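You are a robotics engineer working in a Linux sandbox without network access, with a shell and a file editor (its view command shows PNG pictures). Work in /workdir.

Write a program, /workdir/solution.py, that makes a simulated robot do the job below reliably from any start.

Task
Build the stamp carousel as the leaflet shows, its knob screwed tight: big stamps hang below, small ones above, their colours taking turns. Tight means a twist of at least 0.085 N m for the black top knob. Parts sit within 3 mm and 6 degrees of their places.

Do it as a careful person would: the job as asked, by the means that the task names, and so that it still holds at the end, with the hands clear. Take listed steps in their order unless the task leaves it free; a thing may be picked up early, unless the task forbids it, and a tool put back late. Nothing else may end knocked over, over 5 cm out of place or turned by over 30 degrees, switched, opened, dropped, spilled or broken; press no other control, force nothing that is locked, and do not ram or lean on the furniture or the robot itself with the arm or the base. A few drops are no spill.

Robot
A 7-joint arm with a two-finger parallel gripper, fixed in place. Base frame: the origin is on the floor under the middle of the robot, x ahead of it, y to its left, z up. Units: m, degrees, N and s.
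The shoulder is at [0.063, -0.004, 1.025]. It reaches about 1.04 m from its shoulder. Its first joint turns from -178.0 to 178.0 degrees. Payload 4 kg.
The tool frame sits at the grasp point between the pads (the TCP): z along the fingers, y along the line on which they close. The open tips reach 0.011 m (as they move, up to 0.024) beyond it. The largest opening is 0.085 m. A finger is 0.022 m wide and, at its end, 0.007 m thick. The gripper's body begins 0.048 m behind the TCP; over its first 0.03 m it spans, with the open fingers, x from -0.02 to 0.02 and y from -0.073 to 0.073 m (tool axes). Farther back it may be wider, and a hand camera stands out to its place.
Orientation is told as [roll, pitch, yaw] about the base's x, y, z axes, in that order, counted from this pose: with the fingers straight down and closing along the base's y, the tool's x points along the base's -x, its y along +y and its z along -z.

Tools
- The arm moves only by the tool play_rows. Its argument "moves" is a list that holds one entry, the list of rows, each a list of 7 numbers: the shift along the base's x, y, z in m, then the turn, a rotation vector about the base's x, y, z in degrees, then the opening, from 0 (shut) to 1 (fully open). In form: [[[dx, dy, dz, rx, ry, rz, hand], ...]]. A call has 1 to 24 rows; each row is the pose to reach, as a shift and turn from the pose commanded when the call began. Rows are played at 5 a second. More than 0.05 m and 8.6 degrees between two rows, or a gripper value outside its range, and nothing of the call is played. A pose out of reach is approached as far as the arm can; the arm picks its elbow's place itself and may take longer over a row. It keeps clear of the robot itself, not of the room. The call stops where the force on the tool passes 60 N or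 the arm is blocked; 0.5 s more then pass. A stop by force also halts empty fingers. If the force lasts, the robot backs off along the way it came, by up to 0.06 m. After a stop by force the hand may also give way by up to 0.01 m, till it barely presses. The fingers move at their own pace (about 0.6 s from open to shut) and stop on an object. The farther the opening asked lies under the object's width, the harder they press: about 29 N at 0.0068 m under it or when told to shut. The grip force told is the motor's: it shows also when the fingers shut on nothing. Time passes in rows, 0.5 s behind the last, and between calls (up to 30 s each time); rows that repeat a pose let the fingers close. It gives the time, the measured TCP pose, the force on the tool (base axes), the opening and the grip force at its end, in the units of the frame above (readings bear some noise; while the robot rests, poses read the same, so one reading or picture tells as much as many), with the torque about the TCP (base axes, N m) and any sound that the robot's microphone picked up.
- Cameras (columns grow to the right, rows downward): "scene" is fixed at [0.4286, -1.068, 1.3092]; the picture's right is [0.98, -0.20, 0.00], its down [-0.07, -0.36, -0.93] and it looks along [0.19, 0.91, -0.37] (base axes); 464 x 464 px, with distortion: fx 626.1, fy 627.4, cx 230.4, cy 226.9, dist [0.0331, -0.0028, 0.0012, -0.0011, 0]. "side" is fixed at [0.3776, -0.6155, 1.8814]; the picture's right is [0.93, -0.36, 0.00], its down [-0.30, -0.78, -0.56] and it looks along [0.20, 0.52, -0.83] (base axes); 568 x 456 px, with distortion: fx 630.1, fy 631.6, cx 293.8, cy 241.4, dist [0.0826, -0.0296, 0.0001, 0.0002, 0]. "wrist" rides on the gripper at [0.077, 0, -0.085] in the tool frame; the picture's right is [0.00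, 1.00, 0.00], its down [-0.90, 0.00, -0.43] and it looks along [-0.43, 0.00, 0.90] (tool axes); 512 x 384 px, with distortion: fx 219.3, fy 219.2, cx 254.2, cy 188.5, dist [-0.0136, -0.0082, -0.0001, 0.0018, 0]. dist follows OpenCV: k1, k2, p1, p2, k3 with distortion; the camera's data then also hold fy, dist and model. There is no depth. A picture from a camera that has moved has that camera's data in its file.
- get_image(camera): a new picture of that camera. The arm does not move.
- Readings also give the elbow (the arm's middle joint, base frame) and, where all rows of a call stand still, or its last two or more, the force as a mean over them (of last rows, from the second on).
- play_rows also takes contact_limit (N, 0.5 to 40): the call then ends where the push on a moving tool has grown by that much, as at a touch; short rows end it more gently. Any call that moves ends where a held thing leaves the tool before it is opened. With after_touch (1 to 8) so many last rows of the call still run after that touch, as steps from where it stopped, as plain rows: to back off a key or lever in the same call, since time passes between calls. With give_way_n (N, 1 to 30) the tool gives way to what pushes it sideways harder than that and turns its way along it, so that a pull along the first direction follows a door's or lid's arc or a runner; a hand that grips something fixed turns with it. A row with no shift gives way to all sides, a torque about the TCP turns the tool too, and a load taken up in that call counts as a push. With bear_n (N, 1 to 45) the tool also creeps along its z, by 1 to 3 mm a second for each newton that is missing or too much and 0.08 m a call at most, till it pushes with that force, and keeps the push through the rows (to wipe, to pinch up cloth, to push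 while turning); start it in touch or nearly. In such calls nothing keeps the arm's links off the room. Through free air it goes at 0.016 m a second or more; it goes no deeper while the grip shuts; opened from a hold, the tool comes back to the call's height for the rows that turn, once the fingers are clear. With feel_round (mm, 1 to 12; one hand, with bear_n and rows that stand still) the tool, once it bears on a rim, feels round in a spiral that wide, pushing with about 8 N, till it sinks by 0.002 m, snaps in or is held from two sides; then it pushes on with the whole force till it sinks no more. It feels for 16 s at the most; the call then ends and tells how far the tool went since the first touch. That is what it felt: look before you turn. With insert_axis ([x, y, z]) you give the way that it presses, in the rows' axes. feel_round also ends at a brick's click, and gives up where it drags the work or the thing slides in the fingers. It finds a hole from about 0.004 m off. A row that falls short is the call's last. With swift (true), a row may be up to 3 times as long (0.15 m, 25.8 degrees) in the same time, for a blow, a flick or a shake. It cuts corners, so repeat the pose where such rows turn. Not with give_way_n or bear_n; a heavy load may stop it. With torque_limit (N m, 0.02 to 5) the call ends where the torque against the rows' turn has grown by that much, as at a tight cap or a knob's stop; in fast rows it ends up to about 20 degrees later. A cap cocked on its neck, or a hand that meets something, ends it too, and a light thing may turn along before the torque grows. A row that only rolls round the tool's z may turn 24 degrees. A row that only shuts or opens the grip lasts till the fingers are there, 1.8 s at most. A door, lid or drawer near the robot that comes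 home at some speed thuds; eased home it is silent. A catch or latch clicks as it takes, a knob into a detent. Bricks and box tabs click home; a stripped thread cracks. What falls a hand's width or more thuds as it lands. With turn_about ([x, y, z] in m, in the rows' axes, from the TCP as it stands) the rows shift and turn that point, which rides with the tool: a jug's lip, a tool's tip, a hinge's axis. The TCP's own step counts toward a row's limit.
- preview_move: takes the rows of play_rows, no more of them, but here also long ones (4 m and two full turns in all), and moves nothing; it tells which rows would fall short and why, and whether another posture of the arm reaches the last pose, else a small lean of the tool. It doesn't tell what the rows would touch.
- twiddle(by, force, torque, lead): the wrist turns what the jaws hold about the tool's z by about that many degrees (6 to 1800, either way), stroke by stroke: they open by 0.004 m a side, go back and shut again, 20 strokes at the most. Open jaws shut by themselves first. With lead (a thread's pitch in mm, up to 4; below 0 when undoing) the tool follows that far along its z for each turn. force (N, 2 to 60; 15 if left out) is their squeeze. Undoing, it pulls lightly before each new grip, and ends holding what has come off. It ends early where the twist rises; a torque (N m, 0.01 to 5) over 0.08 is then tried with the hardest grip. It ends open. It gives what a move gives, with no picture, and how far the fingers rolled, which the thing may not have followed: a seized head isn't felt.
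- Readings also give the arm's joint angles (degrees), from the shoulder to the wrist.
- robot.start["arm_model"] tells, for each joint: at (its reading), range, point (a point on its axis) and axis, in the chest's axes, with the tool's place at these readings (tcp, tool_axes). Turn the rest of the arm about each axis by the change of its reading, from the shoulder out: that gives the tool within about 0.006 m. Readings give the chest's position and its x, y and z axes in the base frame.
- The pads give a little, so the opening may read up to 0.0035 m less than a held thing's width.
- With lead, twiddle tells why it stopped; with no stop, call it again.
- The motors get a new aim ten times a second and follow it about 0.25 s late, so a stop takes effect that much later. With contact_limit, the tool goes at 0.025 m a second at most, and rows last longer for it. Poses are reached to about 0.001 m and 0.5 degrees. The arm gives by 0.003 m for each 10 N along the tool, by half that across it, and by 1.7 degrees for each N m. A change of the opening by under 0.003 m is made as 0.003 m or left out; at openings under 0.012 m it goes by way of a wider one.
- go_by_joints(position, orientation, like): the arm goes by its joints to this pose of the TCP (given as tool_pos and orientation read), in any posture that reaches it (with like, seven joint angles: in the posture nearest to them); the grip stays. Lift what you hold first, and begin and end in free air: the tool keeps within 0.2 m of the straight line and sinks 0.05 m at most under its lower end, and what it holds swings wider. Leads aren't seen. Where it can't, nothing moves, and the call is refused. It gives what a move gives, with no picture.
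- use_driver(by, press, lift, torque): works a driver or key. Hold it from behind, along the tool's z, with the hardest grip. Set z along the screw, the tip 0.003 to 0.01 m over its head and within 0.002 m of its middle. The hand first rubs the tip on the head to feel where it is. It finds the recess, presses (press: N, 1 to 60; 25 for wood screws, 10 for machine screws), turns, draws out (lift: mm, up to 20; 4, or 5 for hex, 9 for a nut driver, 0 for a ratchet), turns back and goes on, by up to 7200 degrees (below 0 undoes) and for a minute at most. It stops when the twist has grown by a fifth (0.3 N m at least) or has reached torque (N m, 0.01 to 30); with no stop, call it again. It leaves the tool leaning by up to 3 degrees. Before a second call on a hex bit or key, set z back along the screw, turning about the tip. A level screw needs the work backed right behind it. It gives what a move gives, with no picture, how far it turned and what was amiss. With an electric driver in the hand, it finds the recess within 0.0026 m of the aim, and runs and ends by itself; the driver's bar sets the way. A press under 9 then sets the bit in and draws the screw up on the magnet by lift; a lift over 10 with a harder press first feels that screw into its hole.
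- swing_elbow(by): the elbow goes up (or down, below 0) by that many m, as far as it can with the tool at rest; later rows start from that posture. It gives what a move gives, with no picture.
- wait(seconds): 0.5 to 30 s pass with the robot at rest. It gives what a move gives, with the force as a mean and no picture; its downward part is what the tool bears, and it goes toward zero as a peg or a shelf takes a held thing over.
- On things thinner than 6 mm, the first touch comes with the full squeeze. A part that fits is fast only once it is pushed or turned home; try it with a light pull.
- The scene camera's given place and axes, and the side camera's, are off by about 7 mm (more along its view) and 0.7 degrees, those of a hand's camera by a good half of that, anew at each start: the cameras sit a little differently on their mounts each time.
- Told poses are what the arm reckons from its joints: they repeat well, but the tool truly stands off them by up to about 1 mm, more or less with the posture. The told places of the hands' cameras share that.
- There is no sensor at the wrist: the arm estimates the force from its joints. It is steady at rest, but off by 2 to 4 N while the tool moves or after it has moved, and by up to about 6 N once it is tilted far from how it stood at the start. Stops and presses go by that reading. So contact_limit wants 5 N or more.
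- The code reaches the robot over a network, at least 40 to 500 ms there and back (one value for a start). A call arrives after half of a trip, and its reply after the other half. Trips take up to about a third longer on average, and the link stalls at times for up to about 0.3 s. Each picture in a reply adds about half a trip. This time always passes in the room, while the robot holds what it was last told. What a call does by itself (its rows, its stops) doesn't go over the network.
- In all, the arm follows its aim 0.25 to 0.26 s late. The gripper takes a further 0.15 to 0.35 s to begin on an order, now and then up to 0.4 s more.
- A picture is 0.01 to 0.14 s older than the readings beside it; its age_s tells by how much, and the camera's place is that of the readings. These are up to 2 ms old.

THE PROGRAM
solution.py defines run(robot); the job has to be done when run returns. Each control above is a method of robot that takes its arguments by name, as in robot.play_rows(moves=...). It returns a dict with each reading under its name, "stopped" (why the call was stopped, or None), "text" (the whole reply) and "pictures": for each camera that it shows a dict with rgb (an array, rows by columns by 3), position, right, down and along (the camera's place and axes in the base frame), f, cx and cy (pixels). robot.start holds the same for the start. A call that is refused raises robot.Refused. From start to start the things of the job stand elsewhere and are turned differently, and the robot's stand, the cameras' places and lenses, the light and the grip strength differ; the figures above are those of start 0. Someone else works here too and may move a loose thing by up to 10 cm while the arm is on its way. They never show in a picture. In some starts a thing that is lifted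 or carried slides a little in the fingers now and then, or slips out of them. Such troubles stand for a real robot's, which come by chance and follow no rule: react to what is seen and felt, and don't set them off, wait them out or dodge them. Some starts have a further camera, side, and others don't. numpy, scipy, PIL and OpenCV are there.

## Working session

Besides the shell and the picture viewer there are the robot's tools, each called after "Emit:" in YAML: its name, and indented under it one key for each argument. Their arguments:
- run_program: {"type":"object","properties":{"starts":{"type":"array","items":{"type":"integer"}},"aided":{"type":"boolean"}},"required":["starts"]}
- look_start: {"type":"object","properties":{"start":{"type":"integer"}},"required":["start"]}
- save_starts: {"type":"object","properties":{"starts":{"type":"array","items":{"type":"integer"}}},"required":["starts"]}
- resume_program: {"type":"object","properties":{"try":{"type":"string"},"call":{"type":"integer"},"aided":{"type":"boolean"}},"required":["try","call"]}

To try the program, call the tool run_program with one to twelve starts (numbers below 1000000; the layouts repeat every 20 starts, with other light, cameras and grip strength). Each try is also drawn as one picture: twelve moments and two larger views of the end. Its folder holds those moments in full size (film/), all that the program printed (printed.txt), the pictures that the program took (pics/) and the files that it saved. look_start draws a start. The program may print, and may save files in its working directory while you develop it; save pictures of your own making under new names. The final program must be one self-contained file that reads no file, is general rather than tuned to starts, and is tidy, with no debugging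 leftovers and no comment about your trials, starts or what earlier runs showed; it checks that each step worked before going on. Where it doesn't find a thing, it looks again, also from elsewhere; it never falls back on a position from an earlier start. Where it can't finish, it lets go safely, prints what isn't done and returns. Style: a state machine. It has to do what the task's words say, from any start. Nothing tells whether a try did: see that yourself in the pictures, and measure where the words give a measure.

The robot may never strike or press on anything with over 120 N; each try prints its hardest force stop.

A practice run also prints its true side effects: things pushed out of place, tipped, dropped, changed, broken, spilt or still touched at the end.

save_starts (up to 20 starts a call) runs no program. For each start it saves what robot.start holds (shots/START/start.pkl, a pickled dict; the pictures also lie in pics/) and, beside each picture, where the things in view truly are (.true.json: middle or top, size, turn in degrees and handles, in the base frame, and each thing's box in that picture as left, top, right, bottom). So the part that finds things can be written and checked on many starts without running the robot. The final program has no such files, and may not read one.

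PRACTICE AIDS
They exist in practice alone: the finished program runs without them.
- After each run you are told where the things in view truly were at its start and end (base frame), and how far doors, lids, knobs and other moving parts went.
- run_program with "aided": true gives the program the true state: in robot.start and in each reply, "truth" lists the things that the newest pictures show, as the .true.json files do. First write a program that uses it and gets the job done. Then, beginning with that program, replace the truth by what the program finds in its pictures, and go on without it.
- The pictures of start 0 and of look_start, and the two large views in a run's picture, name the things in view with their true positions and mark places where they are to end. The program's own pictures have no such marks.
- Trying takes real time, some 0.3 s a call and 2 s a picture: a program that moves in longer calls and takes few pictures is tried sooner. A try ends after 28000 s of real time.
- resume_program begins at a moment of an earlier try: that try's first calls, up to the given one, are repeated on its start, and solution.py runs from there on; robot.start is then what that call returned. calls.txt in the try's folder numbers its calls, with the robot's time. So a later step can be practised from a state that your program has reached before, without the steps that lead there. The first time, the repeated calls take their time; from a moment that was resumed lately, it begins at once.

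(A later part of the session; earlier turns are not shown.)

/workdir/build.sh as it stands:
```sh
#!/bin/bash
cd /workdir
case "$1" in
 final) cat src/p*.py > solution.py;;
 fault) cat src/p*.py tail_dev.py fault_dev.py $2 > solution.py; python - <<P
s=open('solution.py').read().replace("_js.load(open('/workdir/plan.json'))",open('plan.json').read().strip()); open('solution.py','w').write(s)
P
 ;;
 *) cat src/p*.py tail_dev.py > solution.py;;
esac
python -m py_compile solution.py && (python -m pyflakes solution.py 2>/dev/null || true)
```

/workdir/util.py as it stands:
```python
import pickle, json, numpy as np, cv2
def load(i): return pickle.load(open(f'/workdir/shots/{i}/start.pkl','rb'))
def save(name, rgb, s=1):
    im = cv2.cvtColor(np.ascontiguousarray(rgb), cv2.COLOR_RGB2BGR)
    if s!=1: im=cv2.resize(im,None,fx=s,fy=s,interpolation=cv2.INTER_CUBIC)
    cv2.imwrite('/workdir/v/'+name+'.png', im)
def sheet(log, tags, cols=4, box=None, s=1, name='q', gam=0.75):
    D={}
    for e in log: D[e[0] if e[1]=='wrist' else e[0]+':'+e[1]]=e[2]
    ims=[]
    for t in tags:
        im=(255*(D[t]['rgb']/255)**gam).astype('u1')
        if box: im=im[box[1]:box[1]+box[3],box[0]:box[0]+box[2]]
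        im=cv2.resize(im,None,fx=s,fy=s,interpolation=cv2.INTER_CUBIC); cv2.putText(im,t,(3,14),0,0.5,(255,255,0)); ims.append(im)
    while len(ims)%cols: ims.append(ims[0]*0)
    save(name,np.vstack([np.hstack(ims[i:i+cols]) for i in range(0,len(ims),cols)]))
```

```bash
cd /workdir && cat src/p7_job.py
```

```text
# --------------------------------------------------------------------------------- job

# Aims from which the hand looks for the foot.
LOOKOUTS = ((0.55, 0.02, 1.05, 0, 25), (0.5, 0.25, 1.1, 0, 30), (0.5, -0.25, 1.1, 0, 30),
            (0.65, 0.0, 1.15, 0, 35))
# Aims from the foot: those that calibrate the camera, and those that show the loose parts.
CALIBRATION_ROUND = ((-0.13, 0, 0.19, 0, 25), (-0.10, 0.17, 0.14, -60, 40),
                     (-0.13, 0.07, 0.14, -45, 0), (-0.12, 0, 0.13, 0, 55),
                     (-0.13, -0.07, 0.14, 45, 0), (-0.10, -0.17, 0.14, 60, 40))
SURVEY_ROUND = ((-0.14, 0, 0.28, 0, 25), (-0.13, -0.16, 0.24, 0, 25), (-0.13, 0.17, 0.24, 0, 25))
WIDER_ROUND = ((-0.10, 0.33, 0.24, 0, 25), (0, 0.17, 0.24, -50, 35), (-0.2, 0, 0.24, 0, 15),
               (0, -0.17, 0.24, 20, 35), (-0.10, -0.30, 0.24, 0, 25))

CARRY_HEIGHT = 70 * MM      # over the board: clear of the tallest loose part
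SLIDE = 14 * MM             # so far a part may slide down in the fingers and still be held
TIGHT = 0.17                # N m, twice what is asked, as the readings are rough
PATIENCE = 9                # setbacks in a row


class State(Enum):
    START = auto()          # find the foot, calibrate, find the parts
    CHOOSE = auto()         # decide which part to take
    GRASP = auto()
    THREAD = auto()         # sleeves, washers and wheels go over the rod
    HANG = auto()           # a stamp goes into a fork ...
    PARK = auto()           # ... turns the wheel on, and is let down
    REGRIP = auto()         # a stamp that already hangs is taken, to turn the wheel on
    MOUNT = auto()          # the knob goes onto the rod's tip ...
    SCREW = auto()          # ... is run down ...
    TIGHTEN = auto()        # ... and made tight
    CHECK = auto()          # look whether the part is in its place
    PUT_DOWN = auto()       # set the held part where it can be taken better
    RECOVER = auto()        # get the hand free after a setback
    UNWIND = auto()         # the same, and get the joints away from their ends
    SURVEY = auto()         # find everything anew
    FINISH = auto()
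    GIVE_UP = auto()
    DONE = auto()


PLACING = {"sleeve": State.THREAD, "washer": State.THREAD, "wheel": State.THREAD,
           "stamp": State.HANG, "knob": State.MOUNT}


class Builder:
    """The state machine. Each state is a method that returns the next state."""

    def __init__(self, robot):
        self.robot, self.arm = robot, Arm(robot)
        self.bench = None
        self.tint = None            # the board's colour in the camera
        self.target = None          # the part that is to be taken
        self.held = None            # the part in the hand, posed in the tool frame
        self.setbacks = 0           # since a part last went into its place

    def run(self):
        state = State.START
        while state is not State.DONE:
            try:
                state = getattr(self, state.name.lower())()
            except (Setback, self.robot.Refused) as trouble:
                state = self.after(trouble, state)

    def after(self, trouble, state):
        """The state that follows a trouble."""
        print(f"Setback in {state.name}: {trouble}")
        self.setbacks += 1
        if self.arm.held_width is None:
            self.held = None
        if self.setbacks > PATIENCE or state is State.FINISH:
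            return State.GIVE_UP
        if not self.bench:
            return State.START
        return State.UNWIND if isinstance(trouble, OutOfReach) else State.RECOVER

    # ---- seeing

    def look(self):
        return View(self.robot.get_image(camera="wrist")["pictures"]["wrist"], self.arm, self.tint)

    def look_round(self, bench, aims):
        views = []
        for aim in aims:
            opening = None if self.held else FULL_OPENING
            self.travel(self.free_above(shifted(np.array(aim, float), bench.rod), opening, bench), opening, bench)
            view = self.look()
            views.append(view.behind(carry(view.tool, self.held.bulk())) if self.held else view)
        return views

    def inspect_rod(self):
        """The part that is due, if a close look shows it on the rod; or None."""
        bench, step = self.bench, self.bench.step
        aim = aim_at(bench.rod + UP * (step.seat + bench.kind.grip_height), UP * 70 * MM, 0, max(step.tilt, 20))
        self.travel(self.free_above(aim))
        return bench.on_rod([self.look()])

    def look_at_work(self):
        """Measures how the part sits in the hand, and tracks the carousel."""
        view, kind = self.look(), self.held.kind
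        part = Part(SHADED_WASHER if kind is WASHER else kind, view.tool @ self.held.pose)
        if kind is not KNOB:        # black between black fingers shows too badly
            across = view.tool[:3, 1]
            ahead = np.cross(across, UP)
            freedom = shifts(1.5 * MM, ahead, UP) + shifts(0.3 * MM, across)
            if kind.rim:
                freedom += turns(4, across) + turns(1, ahead) + turns(3, UP)
            seen = fit(part, [view], freedom)
            slide = seen.position - part.position
            if not kind.rim and np.linalg.norm(slide) < 2.5 * MM:   # as much error as slide
                seen.pose = frame(-slide / 2) @ seen.pose
            if seen.support > 0.35:
                part, self.held = seen, Part(kind, np.linalg.inv(view.tool) @ seen.pose)
        return self.bench.track(view.behind(part.bulk()))

    # ---- moving

    def free_air(self, opening, bench):
        """A test for aims: whether the hand, with what it holds, is well clear of everything."""
        widths = {round(width / MM) for width in (self.arm.width, opening) if width is not None}
        bulk = np.concatenate([hand_points(width) for width in widths] + ([self.held.bulk()] if self.held else []))
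        obstacles = bench.obstacles()

        def is_free(aim):
            points = carry(pose_of(aim), bulk)
            return (points[:, 2].min() > bench.board + CARRY_HEIGHT and not self.arm.is_cramped(aim)
                    and clearance(points, obstacles) > ROOMY)
        return is_free

    def free_above(self, aim, opening=None, bench=None):
        """The lowest aim in free air, at or over the given one."""
        is_free = self.free_air(opening, bench or self.bench)
        while not is_free(aim):
            aim = self.arm.drawn_in(shifted(aim, 5 * MM * UP))
        return aim

    def travel(self, aim, opening=None, bench=None):
        """Goes up, across and down to an aim, no higher than it takes to clear everything."""
        is_free = self.free_air(opening, bench or self.bench)
        for height in itertools.count(max(self.arm.aim[2], aim[2]), 10 * MM):
            start, end = (self.arm.drawn_in(shifted(low, UP * (height - low[2]))) for low in (self.arm.aim, aim))
            if all(is_free(on_way) for on_way in [start] + between(start, end, 15 * MM)):
                break
        if height > self.arm.aim[2] + MM:
            self.arm.move(start)
        if opening is not None:
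            self.arm.opening = opening
        self.arm.move(end, end, aim, aim)

    def back_off(self, distance):
        self.arm.settle(self.arm.drawn_in(shifted(self.arm.aim, -distance * self.arm.pose[:3, 2])))

    # ---- holding

    def take(self, part, aim):
        """Lowers the open hand over a part and grips it."""
        kind = part.kind
        self.travel(shifted(aim, UP * max(20 * MM, kind.height - kind.grip_height + 14 * MM)))
        if not self.arm.feel(aim) and self.arm.aim[2] > aim[2] + 1.5 * MM:
            raise Setback("the hand met something on its way down")
        self.arm.settle(aim)
        if not self.arm.grip(kind.grip_width):
            self.arm.open(kind.grip_width + SPARE)
            raise Setback(f"the fingers missed the {kind.name}")
        pose = np.linalg.inv(self.arm.pose) @ part.pose
        pose[1, 3] -= carry(pose, UP * kind.grip_height)[1]     # the pads centre it
        self.held = Part(kind, pose)

    def let_go(self):
        width, self.held = self.held.kind.grip_width, None
        self.arm.open(width + 11 * MM)

    def holding_at(self, point, heading=0.0, height=0.0):
        """The aim that holds the part upright, with that height of its axis at `point`."""
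        return aim_at(point, self.held.point(height), heading, upright_tilt(self.held))

    def held_height(self):
        """Height of the held part's underside over the board."""
        return carry(self.arm.pose, self.held.position)[2] - self.bench.board

    def bring_over_rod(self, heading=0.0):
        """Carries the part to just over the rod's tip, with a look at both on the way."""
        if self.held.kind.rim:      # near the rod, a wheel would hide the carousel
            self.travel(self.free_above(self.arm.aim))
            self.look_at_work()
        short = level(heading) * max(30 * MM, upright_tilt(self.held) * 1.8 * MM)
        self.travel(self.holding_at(self.bench.rod - short + UP * (ROD_TOP + SLIDE + 4 * MM), heading))
        self.look_at_work()
        over = self.holding_at(self.bench.rod + UP * (ROD_TOP + SLIDE), heading)
        self.arm.move(shifted(over, 4 * MM * UP))
        self.arm.settle(over)

    def lower_to(self, height, step):
        """Lowers the part's underside to a height. Tells whether it got there untouched."""
        drop = self.held_height() - height
        return drop < 0.5 * MM or self.arm.feel(shifted(self.arm.aim, -drop * UP), step=step)

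    def work_down(self, seat):
        """Lowers the part along the rod till it bears on its seat, feeling round where it catches."""
        for _ in range(5):
            if (self.lower_to(ROD_SHOULDER - 5 * MM, 2 * MM) and self.lower_to(seat + SLIDE, 10 * MM)
                    and self.lower_to(seat - 6 * MM, 2 * MM)):
                raise Setback("the part found no seat")
            if self.held_height() > seat + SLIDE:
                self.arm.feel_round()
            if self.held_height() < seat + SLIDE:
                return
        if self.held_height() > ROD_SHOULDER - 3 * MM:
            raise Setback("the part does not go over the rod's tip")

    # ---- states

    def start(self):
        self.arm.opening = FULL_OPENING
        for lookout in LOOKOUTS:
            self.arm.swing(np.array(lookout, float))
            view = self.look()
            foot = find_foot(view)
            if foot:
                break
        else:
            raise Setback("the foot is nowhere to be seen")
        self.tint = view.tint
        views = [view] + self.look_round(Bench(foot), CALIBRATION_ROUND)
        mount = calibrate(views, [foot]).mount
        marks = [part for kind in (BIG_WHEEL, SMALL_WHEEL)
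                 for part in surest(search(views, kind, standing_guesses, foot.position[2]))[:1]]
        self.arm.calibration = calibrate(views, [foot] + marks, mount)
        self.bench = Bench(foot)
        self.bench.take_stock(views)
        self.bench.map_board()
        return State.CHOOSE

    def choose(self):
        bench = self.bench
        if bench.done == len(STEPS):
            return State.FINISH
        if bench.kind.family == "stamp":
            bench.fork = round((ENTRY + 15 - bench.wheel.yaw) / 60) % 6
            if bench.forks[bench.fork]:
                return State.REGRIP
        merits = {}
        for part in bench.loose:
            in_way = bench.is_in_way(part) and self.setbacks < PATIENCE / 2
            grasp = (in_way or part.kind is bench.kind) and plan_grasp(self.arm, bench, part)
            if grasp:
                merits[part] = (in_way, part.support > GOOD, part.upright,
                                grasp.merit - 0.005 * apart(part.position, bench.rod))
        if not merits:
            raise Setback(f"no {bench.kind.name} is to be seen within reach")
        self.target = max(merits, key=merits.get)
        return State.GRASP

    def grasp(self):
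        bench, part = self.bench, self.target
        opening = part.kind.grip_width + SPARE
        self.travel(self.free_above(viewpoint(plan_grasp(self.arm, bench, part).aim), opening), opening)
        view = self.look()
        seen = fit(part, [view], table_freedom(part))
        if seen.support < FAIR or apart(seen.position, part.position) > 8 * MM:
            raise Setback(f"the {part.kind.name} is not where it was")
        on_head = part.kind is KNOB and seen.upright and shows_hole(view, seen)
        part.pose = (upturned(seen) if on_head else seen).pose
        bench.notice_strays(view, part.position)
        grasp = plan_grasp(self.arm, bench, part)
        if not grasp:
            raise Setback(f"there is no room to take the {part.kind.name}")
        bench.loose.remove(part)
        self.take(part, grasp.aim)
        self.arm.move(shifted(grasp.aim, 20 * MM * UP), step=10 * MM)
        if grasp.handy and part.upright and part.kind is bench.kind:
            return PLACING[part.kind.family]
        return State.PUT_DOWN

    def thread(self):
        kind, seat, heading = self.held.kind, self.bench.step.seat, 0.0
        if kind.rim:
            yaw = bearing((hand_rotation(0, self.arm.aim[4]) @ self.held.pose[:3, :3])[:, 0])
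            heading = wrap(ENTRY + self.bench.yaw - yaw, 60)
        self.bring_over_rod(heading)
        try:
            self.work_down(seat)
        except Slipped:
            if self.held_height() > ROD_SHOULDER:
                raise
            self.arm.open(kind.grip_width + SPARE)      # it has run down the rod by itself
            self.lower_to(seat + 3 * MM, 10 * MM)
        self.let_go()
        self.back_off(55 * MM)
        return State.CHECK

    def hang(self):
        bench, kind = self.bench, self.held.kind
        wheel = bench.wheel.kind

        def neck_at(radius):
            return self.holding_at(bench.fork_point(radius), height=kind.sink - 11 * MM)

        self.travel(self.free_above(neck_at(BIG_WHEEL.radius + 35 * MM)))    # not over the wheels
        self.travel(neck_at(wheel.radius + kind.radius + 5 * MM))
        if not self.look_at_work():
            raise Setback("the wheel is not in view")
        mouth = neck_at(wheel.radius + 7 * MM)
        self.arm.settle(mouth)
        if not self.arm.feel(neck_at(wheel.seat), force=6):
            self.arm.settle(neck_at(wheel.radius + kind.radius + 5 * MM))
            raise Setback("the stamp did not go into its fork")
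        return State.PARK

    def park(self):
        bench, kind, wheel = self.bench, self.held.kind, self.bench.wheel
        now, end = (wheel.yaw + 60 * bench.fork) % 360, PARKED + bench.yaw

        def over_seat(angle, lift):
            seat = wheel.point(PLATE) + (wheel.kind.seat + 0.5 * MM) * level(angle)
            return self.holding_at(seat, height=kind.sink - lift)

        angles = np.linspace(now, end, int(abs(end - now) / 4) + 2)[1:]
        if not self.arm.feel(*(over_seat(angle, 10 * MM) for angle in angles), force=9):
            raise Setback("the wheel does not turn")
        bench.wheel = standing(wheel.kind, wheel.position, wheel.yaw + end - now)
        self.arm.feel(over_seat(end, 3.5 * MM), over_seat(end, 3.5 * MM), force=5, step=2.5 * MM)
        self.let_go()
        self.back_off(30 * MM)
        return State.CHECK

    def regrip(self):
        bench, kind = self.bench, self.bench.forks[self.bench.fork]

        def aim_for(stamp):
            return aim_at(stamp.point(kind.grip_height), np.array(bench.step.grip_point) * MM, 0, bench.step.tilt)

        stamp = standing(kind, bench.fork_point(bench.wheel.kind.seat) - UP * kind.sink)
        self.travel(self.free_above(viewpoint(aim_for(stamp))), kind.grip_width + 11 * MM)
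        view = self.look()
        bench.track(view)
        stamp = bench.hung_stamp([view], kind, bench.fork)
        if not stamp:
            raise Setback("the stamp is not in its fork")
        self.take(stamp, aim_for(stamp))
        self.arm.settle(shifted(self.arm.aim, 9 * MM * UP))
        return State.PARK

    def mount(self):
        self.bring_over_rod()
        if self.arm.feel(shifted(self.arm.aim, -(SLIDE + 10 * MM) * UP), force=5, step=1.5 * MM):
            raise Setback("the knob missed the rod")
        if self.held_height() > ROD_TOP - 1.3 * MM:
            self.arm.feel_round()
        if apart(carry(self.arm.pose, self.held.position), self.bench.rod) > 3 * MM:
            raise Setback("the knob did not find the rod's tip")
        return State.SCREW

    def screw(self):
        self.held = None
        for _ in range(5):
            stopped = self.arm.twiddle(by=900, force=15, torque=0.12, lead=1.0)
            if self.arm.width < KNOB.grip_width:
                raise Setback("the knob is not on the rod")
            self.arm.settle(np.array([*self.bench.rod[:2], *self.arm.aim[2:4], 0]))
            if stopped:
                return State.TIGHTEN
        raise Setback("the knob does not run down")

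    def tighten(self):
        """Turns the knob on by single degrees, till the wrist feels that it is tight."""
        def twist():
            self.arm.move(self.arm.aim - (0, 0, 0, 1, 0))
            return self.arm.reading["torque"][2]

        self.arm.settle(self.arm.aim - (0, 0, 0, min(self.arm.roll, 0), 0))
        idle = np.mean([twist() for _ in range(6)])
        if not self.arm.grip(KNOB.grip_width):
            raise Setback("the knob is not on the rod")
        twists = [twist() for _ in range(3)]
        while np.mean(twists[-3:]) - idle < TIGHT:
            if len(twists) > 25:
                raise Setback("the knob does not come tight")
            twists.append(twist())
        self.arm.open(KNOB.grip_width + SPARE)
        self.back_off(45 * MM)
        return State.CHECK

    def check(self):
        bench, kind, view = self.bench, self.bench.kind, self.look()
        if not kind.rim:
            bench.track(view)
        if kind.family == "stamp":
            stamp = bench.hung_stamp([view], kind, bench.fork)
            if not stamp:
                raise Setback("the stamp is not in its fork")
            known, bench.forks[bench.fork] = bench.forks[bench.fork], kind
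            seat = bench.fork_point(bench.wheel.kind.seat) - UP * kind.sink
            if not known and np.linalg.norm(stamp.position - seat) > 2.6 * MM:
                return State.REGRIP
            if all(bench.forks) and kind is bench.step.kinds[1]:
                bench.finish_step()
            elif known:
                self.setbacks += 1
                return State.CHOOSE
        else:
            part = bench.on_rod([view])
            if not bench.is_seated(part):
                raise Setback(f"the {kind.name} is not in its place")
            bench.finish_step(part)
        self.setbacks = 0
        return State.CHOOSE

    def put_down(self):
        self.set_down()
        self.setbacks += 1
        return State.CHOOSE if self.setbacks <= PATIENCE else State.GIVE_UP

    def set_down(self):
        aim = plan_putting_down(self.arm, self.bench, self.held)
        if aim is None:
            raise Setback(f"there is no room to put the {self.held.kind.name} down")
        self.travel(shifted(aim, 15 * MM * UP))
        self.arm.feel(shifted(aim, -6 * MM * UP), force=5, step=1.5 * MM)
        part = Part(self.held.kind, pose_of(aim) @ self.held.pose)
        self.let_go()
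        self.arm.settle(shifted(aim, 30 * MM * UP))
        self.bench.loose.append(part)

    def free_hand(self):
        """Leaves a stamp in the fork that it is in, and rises into free air."""
        bench = self.bench
        if not self.held:
            self.arm.open(max(self.arm.width, KNOB.grip_width + 8 * MM))
        elif self.held.kind.family == "stamp" and bench.wheel and self.held_height() < bench.step.seat + 20 * MM:
            if apart(carry(self.arm.pose, self.held.position), bench.rod) < bench.wheel.kind.radius:
                self.let_go()
        self.arm.settle(self.free_above(self.arm.aim))

    def recover(self):
        self.free_hand()
        return State.SURVEY

    def unwind(self):
        self.arm.raise_elbow()
        self.free_hand()
        self.arm.swing(np.array(LOOKOUTS[0], float))
        return State.SURVEY

    def survey(self):
        bench = self.bench
        views = self.look_round(bench, SURVEY_ROUND)
        if not bench.wheel:
            for foot in surest(search(views, FOOT, standing_guesses, bench.board))[:1]:
                bench.rod = foot.position
        elif bench.kind.family == "stamp":
            bench.recount_forks(views)
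        bench.take_stock(views)
        if self.held:
            retry = self.held.kind is bench.kind and self.setbacks % 2 == 1 and abs(
                upright_tilt(self.held) - bench.step.tilt) < 8
            return PLACING[bench.kind.family] if retry else State.PUT_DOWN
        if bench.shortage() > 0:
            part = bench.kind.family != "stamp" and self.inspect_rod()
            if part and part.kind is KNOB:
                grip_point = np.array(bench.step.grip_point) * MM
                aim = aim_at(np.append(bench.rod[:2], part.point(KNOB.grip_height)[2]), grip_point, -90, 0)
                self.travel(aim, KNOB.grip_width + SPARE)
                return State.SCREW
            if part and bench.is_seated(part):
                bench.finish_step(part)
            else:
                bench.take_stock(views + self.look_round(bench, WIDER_ROUND))
        return State.CHOOSE

    def finish(self):
        self.travel(shifted(np.array(SURVEY_ROUND[0], float), self.bench.rod))
        print("The carousel is built, and its knob is tight.")
        return State.DONE

    def give_up(self):
        """Sets down what the hand holds, gets clear, and tells what is left."""
        if self.bench:
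            with suppress(Setback, self.robot.Refused):
                self.free_hand()
                if self.held:
                    self.set_down()
                self.arm.settle(self.free_above(self.arm.aim))
        left = STEPS[self.bench.done:] if self.bench else STEPS
        print("Not done:", ", ".join(step.name for step in left) or "moving the hand away")
        return State.DONE


def run(robot):
    Builder(robot).run()
```

```bash
cd /workdir && cat tail_dev.py fault_dev.py plan.json dev.py ds.py t4.py
```

```text
# ---- development only
import pickle as _pk, traceback as _tb
_TR, _CALLS = [], []
def _say(*a): _TR.append(' '.join(str(x) for x in a))
class _Spy:
    def __init__(s, robot):
        s._r = robot; s.start = robot.start; s.Refused = robot.Refused; s.n = 0; s.npic = 0
        _CALLS.append(('start', {}, s._strip(robot.start))); s.hook = None
    def _strip(s, r):
        r = dict(r); r['pictures'] = {c: {k: v for k, v in p.items() if k != 'rgb'} for c, p in (r.get('pictures') or {}).items()}
        return r
    def __getattr__(s, name):
        f = getattr(s._r, name)
        def call(**kw):
            s.n += 1
            try: r = f(**kw)
            except s.Refused as e:
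                _CALLS.append((name, kw, str(e))); _say('   REFUSED', s.n, name, e); raise
            _CALLS.append((name, kw, s._strip(r)))
            if name == 'get_image': s.npic += 1; _say('   pic', s.npic, 'call', s.n)
            elif r.get('stopped') or name != 'play_rows' or len(kw) > 1 or 'sound' in r['text'] or 'hear' in r['text']:
                _say('   call', s.n, name, {k: v for k, v in kw.items() if k not in ('moves', 'like', 'orientation', 'position')}, r['tool_pos'], 'F', r['force'], 'w', r['grip_width'], (r.get('stopped') or '')[:60], {k: v for k, v in r.items() if 'sound' in k or 'hear' in k or 'roll' in k or 'went' in k})
            return r
        return call
_fit = fit
def fit(part, views, freedom, reach=6):
    import sys
    out = _fit(part, views, freedom, reach); who = sys._getframe(1).f_code.co_name
    if who == '<genexpr>': who = sys._getframe(2).f_code.co_name
    if who not in ('search', 'find_foot', '<listcomp>'):
        _say('     fit', who, part.kind.name, 'at', out.position.round(4), 'd', ((out.point(part.kind.grip_height) - part.point(part.kind.grip_height)) * 1000).round(1), 'lean', np.degrees(out.axis[:2]).round(1), ('yaw %.1f' % out.yaw) if part.kind.rim else '', 'sup %.2f/%d' % (out.support, out.in_view))
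    return out
def _wrap(name):
    f = getattr(Builder, name)
    def g(self, *a):
        b = self.bench
        _say('%s t=%s step=%d fork=%d' % (name.upper(), self.arm.reading['time_s'], b.done if b else 0, b.fork if b else 0), *a)
        r = f(self, *a); b = self.bench
        if name == 'grasp' and b.strays: _say('   STRAYS', [(p.kind.name, p.upright, p.position.round(3).tolist(), round(p.support, 2)) for p in b.strays])
        if name in ('start', 'survey'): _say('   rod', b.rod.round(4), 'yaw %.1f' % b.yaw, [k and k.colour for k in b.forks], '; '.join('%s%s %s %.2f' % (p.kind.name.replace(' stamp', ''), '' if p.upright else ' LYING %d' % bearing(p.axis), (p.position * 1000).round().astype(int).tolist(), p.support) for p in b.loose))
        return r
    setattr(Builder, name, g)
for _s in State:
    if _s is not State.DONE: _wrap(_s.name.lower())
_wrap('after')
_settle = Arm.settle
def _st(self, aim):
    n = self.robot.n; _settle(self, aim); _say('     settle', aim.round(4).tolist(), 'err', ((self.pose[:3, 3] - aim[:3]) * 1000).round(1), 'F', self.reading['force'])
Arm.settle = _st
def run(robot):
    try: Builder(_Spy(robot)).run()
    except Exception:
        _say(_tb.format_exc()); raise
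    finally:
        open('trace.txt', 'w').write('\n'.join(_TR) + '\n'); _pk.dump(_CALLS, open('calls.pkl', 'wb'))

# ---- fault injection (development only)
import random as _rnd, json as _js
_PLAN = _js.load(open('/workdir/plan.json'))
def _inject(spy, real, kw, topple):
    rows = [list(r) for r in kw['moves'][0]]
    k = spy.rng.randrange(1, len(rows)); w = spy.width / FULL_OPENING + 0.12
    rows = rows[:k + 2]
    for r in rows[k:]: r[6] = w
    if topple:
        rows = rows[:k]; last = rows[-1]; ax = np.array(level(spy.rng.uniform(0, 360)))
        for i in range(1, 6):
            rv = (Rotation.from_rotvec(ax * 7 * i, degrees=True) * Rotation.from_rotvec(last[3:6], degrees=True)).as_rotvec(degrees=True)
            rows.append([last[0], last[1], last[2] + 0.004 * i, *rv.tolist(), 0.0])
        rows = rows[-24:] if len(rows) <= 24 else None
        if rows is None: return None
        real.play_rows(moves=[rows]); real.play_rows(moves=[[[0, 0, 0, 0, 0, 0, w]] * 2])
        back = [[0, 0, 0, *(-ax * 7 * i).tolist(), w] for i in range(1, 6)]
        real.play_rows(moves=[back]); spy.n += 3; _CALLS.extend([('x', {}, '')] * 3)
    else:
        real.play_rows(moves=[rows]); spy.n += 1; _CALLS.append(('x', {}, ''))
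    r = real.play_rows(moves=[[[0, 0, 0, 0, 0, 0, 0]] * 2])
    r['stopped'] = 'INJECTED the held thing left the tool; the commanded pose is now the measured one'
    return r
class _Faulty:
    def __init__(s, robot):
        s._real = robot; s.start = robot.start; s.Refused = robot.Refused; s.fault = None; s.spy = None
    def __getattr__(s, name): return getattr(s._real, name)
    def play_rows(s, **kw):
        rows = np.array(kw['moves'][0])
        if s.fault and len(kw) == 1 and len(rows) > 3 and np.linalg.norm(rows[-1, :2]) > 0.03:
            spy = s.spy; fault, s.fault = s.fault, None
            r = _inject(spy, s._real, kw, fault == 'topple')
            if r: return r
        return s._real.play_rows(**kw)
def _faulty_builder(robot):
    f = _Faulty(robot); spy = _Spy(f); f.spy = spy
    spy.rng = _rnd.Random(int(robot.start['pictures']['wrist']['rgb'].sum()) + _PLAN.get('seed', 0)); spy.width = 0.02
    b = Builder(spy); b.faulty = f; b.had = Counter()
    return b
def _arm_fault(name):
    f = getattr(Builder, name)
    def g(self):
        k = self.held.kind; step = self.bench.done; rng = self.robot.rng
        p = _PLAN['p'].get(str(step), 0)
        if self.had[step] < _PLAN.get('max', 1) and rng.random() < p:
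            self.had[step] += 1; self.robot.width = self.arm.width
            self.faulty.fault = 'topple' if rng.random() < _PLAN['topple'] else 'drop'
            _say('   FAULT', self.faulty.fault, k.name)
        return f(self)
    setattr(Builder, name, g)
for _n in ('thread', 'hang', 'mount'): _arm_fault(_n)
def run(robot):
    try: _faulty_builder(robot).run()
    except Exception:
        _say(_tb.format_exc()); raise
    finally:
        open('trace.txt', 'w').write('\n'.join(_TR) + '\n'); _pk.dump(_CALLS, open('calls.pkl', 'wb'))
{"p":{"0":0.6,"1":0.6,"2":0.3,"3":0.3,"4":0.6,"5":0.6,"6":0.3,"7":0.3,"8":0.7},"topple":0.5,"max":1}
import pickle, glob, numpy as np, cv2, time
from util import save
np.set_printoptions(precision=2,suppress=True,linewidth=200)
exec(''.join(open(f).read() for f in sorted(glob.glob('/workdir/src/p*.py'))))
def oldlog(run):
    return {t:(p,r,tr) for t,c,p,r,tr in pickle.load(open(f'/workdir/runs/{run}/log.pkl','rb')) if c=='wrist'}
class _R: pass
_R.start=pickle.load(open('/workdir/runs/012_start0/calls.pkl','rb'))[0][2]
def mkarm(reading,cal=Calibration()):
    a=Arm(_R); a.reading=dict(_R.start,**reading); a.calibration=cal; return a
def mk(e,tint=None,cal=Calibration()): return View(e[0],mkarm(e[1],cal),tint)
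def draw(view,parts,s=2,box=None,edges=False,mask=False,label=''):
    im=(np.clip(view.rgb*np.array([.58,.52,.44]),0,1)**0.8*255).astype('u1')
    if box is not None and len(box)==1:
        c=view.project(parts[0].point(parts[0].kind.mark)); h=box[0]; box=(int(np.clip(c[0]-h,0,512-2*h)),int(np.clip(c[1]-h,0,384-2*h)),2*h,2*h)
    x0,y0,w,h=box or (0,0,512,384)
    im=cv2.resize(im[y0:y0+h,x0:x0+w],None,fx=s,fy=s,interpolation=cv2.INTER_CUBIC)
    T=lambda u:tuple(np.clip((u-(x0,y0)+.5)*s-.5,-1e4,1e4).round().astype(int).tolist())
    if mask:
        for c in cv2.findContours(view.hidden,cv2.RETR_LIST,cv2.CHAIN_APPROX_NONE)[0]:
            for u in c[:,0]: cv2.circle(im,T(u),0,(0,255,255))
    for p in parts:
        for col,P,U,N in outlines(view,p):
            for u in U: cv2.circle(im,T(u),0 if s<3 else 1,(255,0,255) if col!='red' else (0,255,255),-1)
    if label: cv2.putText(im,label,(3,14),0,0.45,(255,255,0))
    return im
def grid(ims,cols,name='q'):
    ims=list(ims)
    while len(ims)%cols: ims.append(ims[0]*0)
    save(name,np.vstack([np.hstack(ims[i:i+cols]) for i in range(0,len(ims),cols)]))
KN={'carousel foot':FOOT,'steel sleeve':SLEEVE,'white washer':WASHER,'big stamp wheel':BIG_WHEEL,'small stamp wheel':SMALL_WHEEL,'big red stamp':RED,'big blue stamp':BLUE,'small green stamp':GREEN,'small yellow stamp':YELLOW}
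def true_parts(tr):
    return [Part(KN[t['name']],frame([*t['centre'][:2],.744+(PEG if 'washer' in t['name'] else 0)],turn(UP,t['yaw']))) for t in tr if t['name'] in KN]
m=np.load('/workdir/m0.npy'); M0=frame(m[:3],Rotation.from_rotvec(m[3:]).as_matrix())
import json
from PIL import Image
def runpics(run):
    """(picture, reading) for each get_image of a run made with the dev build"""
    C=pickle.load(open(f'/workdir/runs/{run}/calls.pkl','rb')); out=[None]
    files=[f for f in sorted(glob.glob(f'/workdir/runs/{run}/pics/*_wrist.png'))]
    idx=[n for n,c in enumerate(C) if c[0]=='get_image']; files=files[len(files)-len(idx):]
    for n,f in zip(idx,files):
        p=dict(C[n][2]['pictures']['wrist']); p['rgb']=np.array(Image.open(f).convert('RGB'))
        out.append((p,next(c[2] for c in C[n::-1] if c[0]!='get_image' and isinstance(c[2],dict))))
    return out
def startup(P,stock=True):
    v0=mk(P[1]); views=[v0]+[mk(p,v0.tint) for p in P[2:8]]
    foot=find_foot(v0); mount=calibrate(views,[foot]).mount
    marks=[p for k in (BIG_WHEEL,SMALL_WHEEL) for p in surest(search(views,k,standing_guesses,foot.position[2]))[:1]]
    cal=calibrate(views,[foot]+marks,mount); b=Bench(foot); b.cal=cal; b.views=views; b.tint=v0.tint
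    if stock: b.take_stock(views); b.map_board()
    return b
def mvec(m): return np.r_[m[:3,3]*1000,Rotation.from_matrix(m[:3,:3]).as_rotvec(degrees=True)]
from t4 import *
def runpics(run):
    C=pickle.load(open(f'/workdir/runs/{run}/calls.pkl','rb')); out=[None]
    files=[f for f in sorted(glob.glob(f'/workdir/runs/{run}/pics/*_wrist.png'))]
    idx=[n for n,c in enumerate(C) if c[0]=='get_image']; files=files[len(files)-len(idx):]
    for n,f in zip(idx,files):
        p=dict(C[n][2]['pictures']['wrist']); p['rgb']=np.array(Image.open(f).convert('RGB'))
        out.append((p,next(c[2] for c in C[n::-1] if c[0]!='get_image' and isinstance(c[2],dict)),C[n][2].get('truth') or []))
    return out
import t4; t4.runpics=runpics
def load(run):
    P,b=bench_for(run); L=open(f'runs/{run}/trace.txt').read().split('\n')
    i=L.index('SURVEY VIEWS'); ks=[int(l.split()[1]) for l in L[i:] if l.startswith('   pic')]
    V=[mk(P[k],b.tint,b.cal) for k in ks]
    T={(t['name'],tuple(np.round(t['centre'],2))):t for k in ks for t in P[k][2]}
    return b,V,list(T.values())
RUNS=[f'018_start{i}' for i in (21,22,23,24,25)]
def crop(v,c,h=40,s=3,label=''):
    u=v.project(np.array(c)); x,y=int(np.clip(u[0]-h,0,512-2*h)),int(np.clip(u[1]-h,0,384-2*h))
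    return draw(v,[],s,(x,y,2*h,2*h),label=label)
if __name__=='__main__':
    ims=[]
    for run in RUNS:
        b,V,T=load(run); print(run,len(V))
        for t in T:
            if t['tilt']>10 or 'knob' in t['name']: print('  ',t['name'],t['centre'],t['yaw'],t['tilt'],t['size'])
            if 'sleeve' in t['name'] and t['tilt']>45:
                vs=[(i,v) for i,v in enumerate(V) if v.shows(v.project(np.array([t['centre']])))[0]]
                vs=sorted(vs,key=lambda e:-e[1].scale(np.array(t['centre'])))
                vs=vs[:2]+[e for e in vs[2:] if e[0]<3][:2]
                ims+=[crop(v,t['centre'],48,2,f'{run[-2:]}:{i}') for i,v in vs]
    grid(ims,8)
from dev import *
import re,os
def bench_for(run):
    f=f'runs/{run}/bench.pkl'
    P=runpics(run)
    if not os.path.exists(f):
        b=startup(P,False); pickle.dump((b.rod,tuple(b.cal),b.tint),open(f,'wb'))
    rod,cal,tint=pickle.load(open(f,'rb')); b=Bench(standing(FOOT,rod)); b.cal=Calibration(*cal); b.tint=tint
    return P,b
if __name__=='__main__':
  RIM=replace(SLEEVE,solids=(("white",lathe((56,6.8))),))
  for run in ['016_start5','016_start7','016_start8','016_start9']:
    P,b=bench_for(run); L=open(f'runs/{run}/trace.txt').read().split('\n')
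    for i,l in enumerate(L):
        m=re.match('(CHECK|THREAD).*step=([04])',l)
        if m:
            k=int(L[i+1].split()[1]); seat=STEPS[int(m[2])].seat; v=mk(P[k],b.tint,b.cal)
            out=[]
            for mask in (0,1):
                vv=v.behind(b.rod+lathe((seat/MM+56,3),(193,3))) if mask else v
                place=standing(RIM,b.rod+UP*seat); s=fit(place,[vv],shifts(1*MM,X,Y)+shifts(1*MM,UP),3)
                out.append(f'd {(s.position-place.position)*1000} sup {s.support:.2f}/{s.in_view} con {contrast(vv,s):.2f}')
            print(run,m[1],m[2],k,*out)
```

```bash
cd /workdir && for s in 26 31; do echo "=== $s"; grep -E "^[A-Z]|FAULT|STRAYS|INJECTED|sound" runs/019_start$s/trace.txt | cut -c1-150 | awk '{ if ($1 ~ /^(CHOOSE|GRASP|CHECK|PARK|HANG|THREAD)$/) printf "%s(%s,%s) ", substr($1,1,3), substr($2,3), substr($3,6); else print "\n" $0 }' | cut -c1-400 | head -70; done
```

```text
=== 26

START t=0.0 step=0 fork=0
CHO(28.2,0) GRA(28.2,0) 
   FAULT topple sleeve
THR(42.8,0) 
   call 28 play_rows {} [0.6142, 0.0317, 1.0294] F [-0.3, -1.4, 0.7] w 0.0 INJECTED the held thing left the tool; the commanded pose is {}

AFTER t=53.0 step=0 fork=0 the part slipped out of the fingers State.THREAD

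RECOVER t=53.0 step=0 fork=0

SURVEY t=55.3 step=0 fork=0
CHO(83.8,0) GRA(83.8,0) THR(102.3,0) CHE(125.0,0) CHO(125.0,1) GRA(125.0,1) 
   FAULT topple washer
THR(135.7,1) 
   call 79 play_rows {} [0.6128, 0.0325, 0.9889] F [-0.1, -2.4, -0.3] w 0.0 INJECTED the held thing left the tool; the commanded pose is {}

AFTER t=148.1 step=1 fork=0 the part slipped out of the fingers State.THREAD

RECOVER t=148.1 step=1 fork=0

SURVEY t=151.1 step=1 fork=0
CHO(160.2,1) GRA(160.2,1) THR(174.3,1) CHE(194.6,1) CHO(194.6,2) GRA(194.6,2) THR(204.5,2) CHE(225.8,2) CHO(225.8,3) GRA(225.8,3) 
   FAULT topple big red stamp
HAN(235.5,3) 
   call 139 play_rows {} [0.6172, 0.0847, 0.9054] F [-1.6, -0.7, -0.2] w 0.0 INJECTED the held thing left the tool; the commanded pose is {}

AFTER t=243.2 step=3 fork=0 the part slipped out of the fingers State.HANG

RECOVER t=243.2 step=3 fork=0

SURVEY t=245.4 step=3 fork=0
CHO(269.8,3) GRA(269.8,3) HAN(289.2,3) PAR(297.5,3) CHE(305.2,3) CHO(305.2,3) GRA(305.2,3) HAN(314.9,3) PAR(323.0,3) CHE(330.5,3) CHO(330.5,3) GRA(330.5,3) HAN(340.7,3) PAR(349.4,3) CHE(356.8,3) CHO(356.8,3) GRA(356.8,3) HAN(366.8,3) PAR(375.0,3) CHE(382.6,3) CHO(382.6,3) 
AFTER t=382.6 step=3 fork=2 no big red stamp is to be seen within reach State.CHOOSE

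RECOVER t=382.6 step=3 fork=2

SURVEY t=385.0 step=3 fork=2
CHO(408.9,3) 
AFTER t=408.9 step=3 fork=2 no big red stamp is to be seen within reach State.CHOOSE

RECOVER t=408.9 step=3 fork=2

SURVEY t=415.7 step=3 fork=2
CHO(439.8,3) 
AFTER t=439.8 step=3 fork=2 no big red stamp is to be seen within reach State.CHOOSE

RECOVER t=439.8 step=3 fork=2

SURVEY t=446.5 step=3 fork=2
CHO(470.6,3) 
AFTER t=470.6 step=3 fork=2 no big red stamp is to be seen within reach State.CHOOSE

RECOVER t=470.6 step=3 fork=2

SURVEY t=477.0 step=3 fork=2
CHO(501.0,3) 
AFTER t=501.0 step=3 fork=2 no big red stamp is to be seen within reach State.CHOOSE

RECOVER t=501.0 step=3 fork=2

SURVEY t=508.1 step=3 fork=2
CHO(532.3,3) 
AFTER t=532.3 step=3 fork=2 no big red stamp is to be seen within reach State.CHOOSE

RECOVER t=532.3 step=3 fork=2

SURVEY t=539.0 step=3 fork=2
CHO(563.1,3) 
AFTER t=563.1 step=3 fork=2 no big red stamp is to be seen within reach State.CHOOSE
=== 31

START t=0.0 step=0 fork=0
CHO(33.0,0) GRA(33.0,0) 
   FAULT topple sleeve
THR(48.4,0) 
   call 28 play_rows {} [0.5701, 0.0921, 1.029] F [0.3, 0.8, 0.4] w 0.0 INJECTED the held thing left the tool; the commanded pose is {}

AFTER t=60.3 step=0 fork=0 the part slipped out of the fingers State.THREAD

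RECOVER t=60.3 step=0 fork=0

SURVEY t=63.0 step=0 fork=0
CHO(103.2,0) GRA(103.2,0) 
   STRAYS [('sleeve', np.False_, [0.626, 0.063, 0.751], np.float64(0.83))]
THR(128.0,0) CHE(152.3,0) CHO(152.3,1) GRA(152.3,1) 
   STRAYS [('sleeve', np.False_, [0.626, 0.063, 0.751], np.float64(0.83))]

   FAULT drop washer
THR(164.9,1) 
   call 77 play_rows {} [0.611, 0.0175, 0.9697] F [-1.0, -0.8, -2.7] w 0.0 INJECTED the held thing left the tool; the commanded pose is {}

AFTER t=171.9 step=1 fork=0 the part slipped out of the fingers State.THREAD

RECOVER t=171.9 step=1 fork=0

SURVEY t=174.7 step=1 fork=0
CHO(185.5,1) GRA(185.5,1) THR(202.6,1) 
AFTER t=222.3 step=1 fork=0 the part found no seat State.THREAD

RECOVER t=222.3 step=1 fork=0

SURVEY t=225.4 step=1 fork=0

PUT_DOWN t=236.4 step=1 fork=0
CHO(249.4,1) GRA(249.4,1) THR(261.1,1) CHE(284.7,1) CHO(284.7,2) GRA(284.7,2) 
   FAULT drop big wheel
THR(296.7,2) 
   call 145 play_rows {} [0.681, 0.1202, 0.9884] F [-0.5, 0.3, -0.1] w 0.0 INJECTED the held thing left the tool; the commanded pose is {'heard': 'thu

AFTER t=305.3 step=2 fork=0 the part slipped out of the fingers State.THREAD

RECOVER t=305.3 step=2 fork=0

SURVEY t=308.0 step=2 fork=0
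CHO(342.9,2) 
AFTER t=342.9 step=2 fork=0 no big wheel is to be seen within reach State.CHOOSE

RECOVER t=342.9 step=2 fork=0

SURVEY t=358.9 step=2 fork=0
CHO(396.1,2) 
AFTER t=396.1 step=2 fork=0 no big wheel is to be seen within reach State.CHOOSE

RECOVER t=396.1 step=2 fork=0

SURVEY t=411.8 step=2 fork=0
CHO(447.6,2) 
AFTER t=447.6 step=2 fork=0 no big wheel is to be seen within reach State.CHOOSE

RECOVER t=447.6 step=2 fork=0

SURVEY t=463.0 step=2 fork=0
CHO(500.2,2) 
AFTER t=500.2 step=2 fork=0 no big wheel is to be seen within reach State.CHOOSE

RECOVER t=500.2 step=2 fork=0

SURVEY t=515.6 step=2 fork=0
CHO(552.0,2) 
AFTER t=552.0 step=2 fork=0 no big wheel is to be seen within reach State.CHOOSE
```

```bash
cd /workdir && ./build.sh
```

```text
(no output)
```

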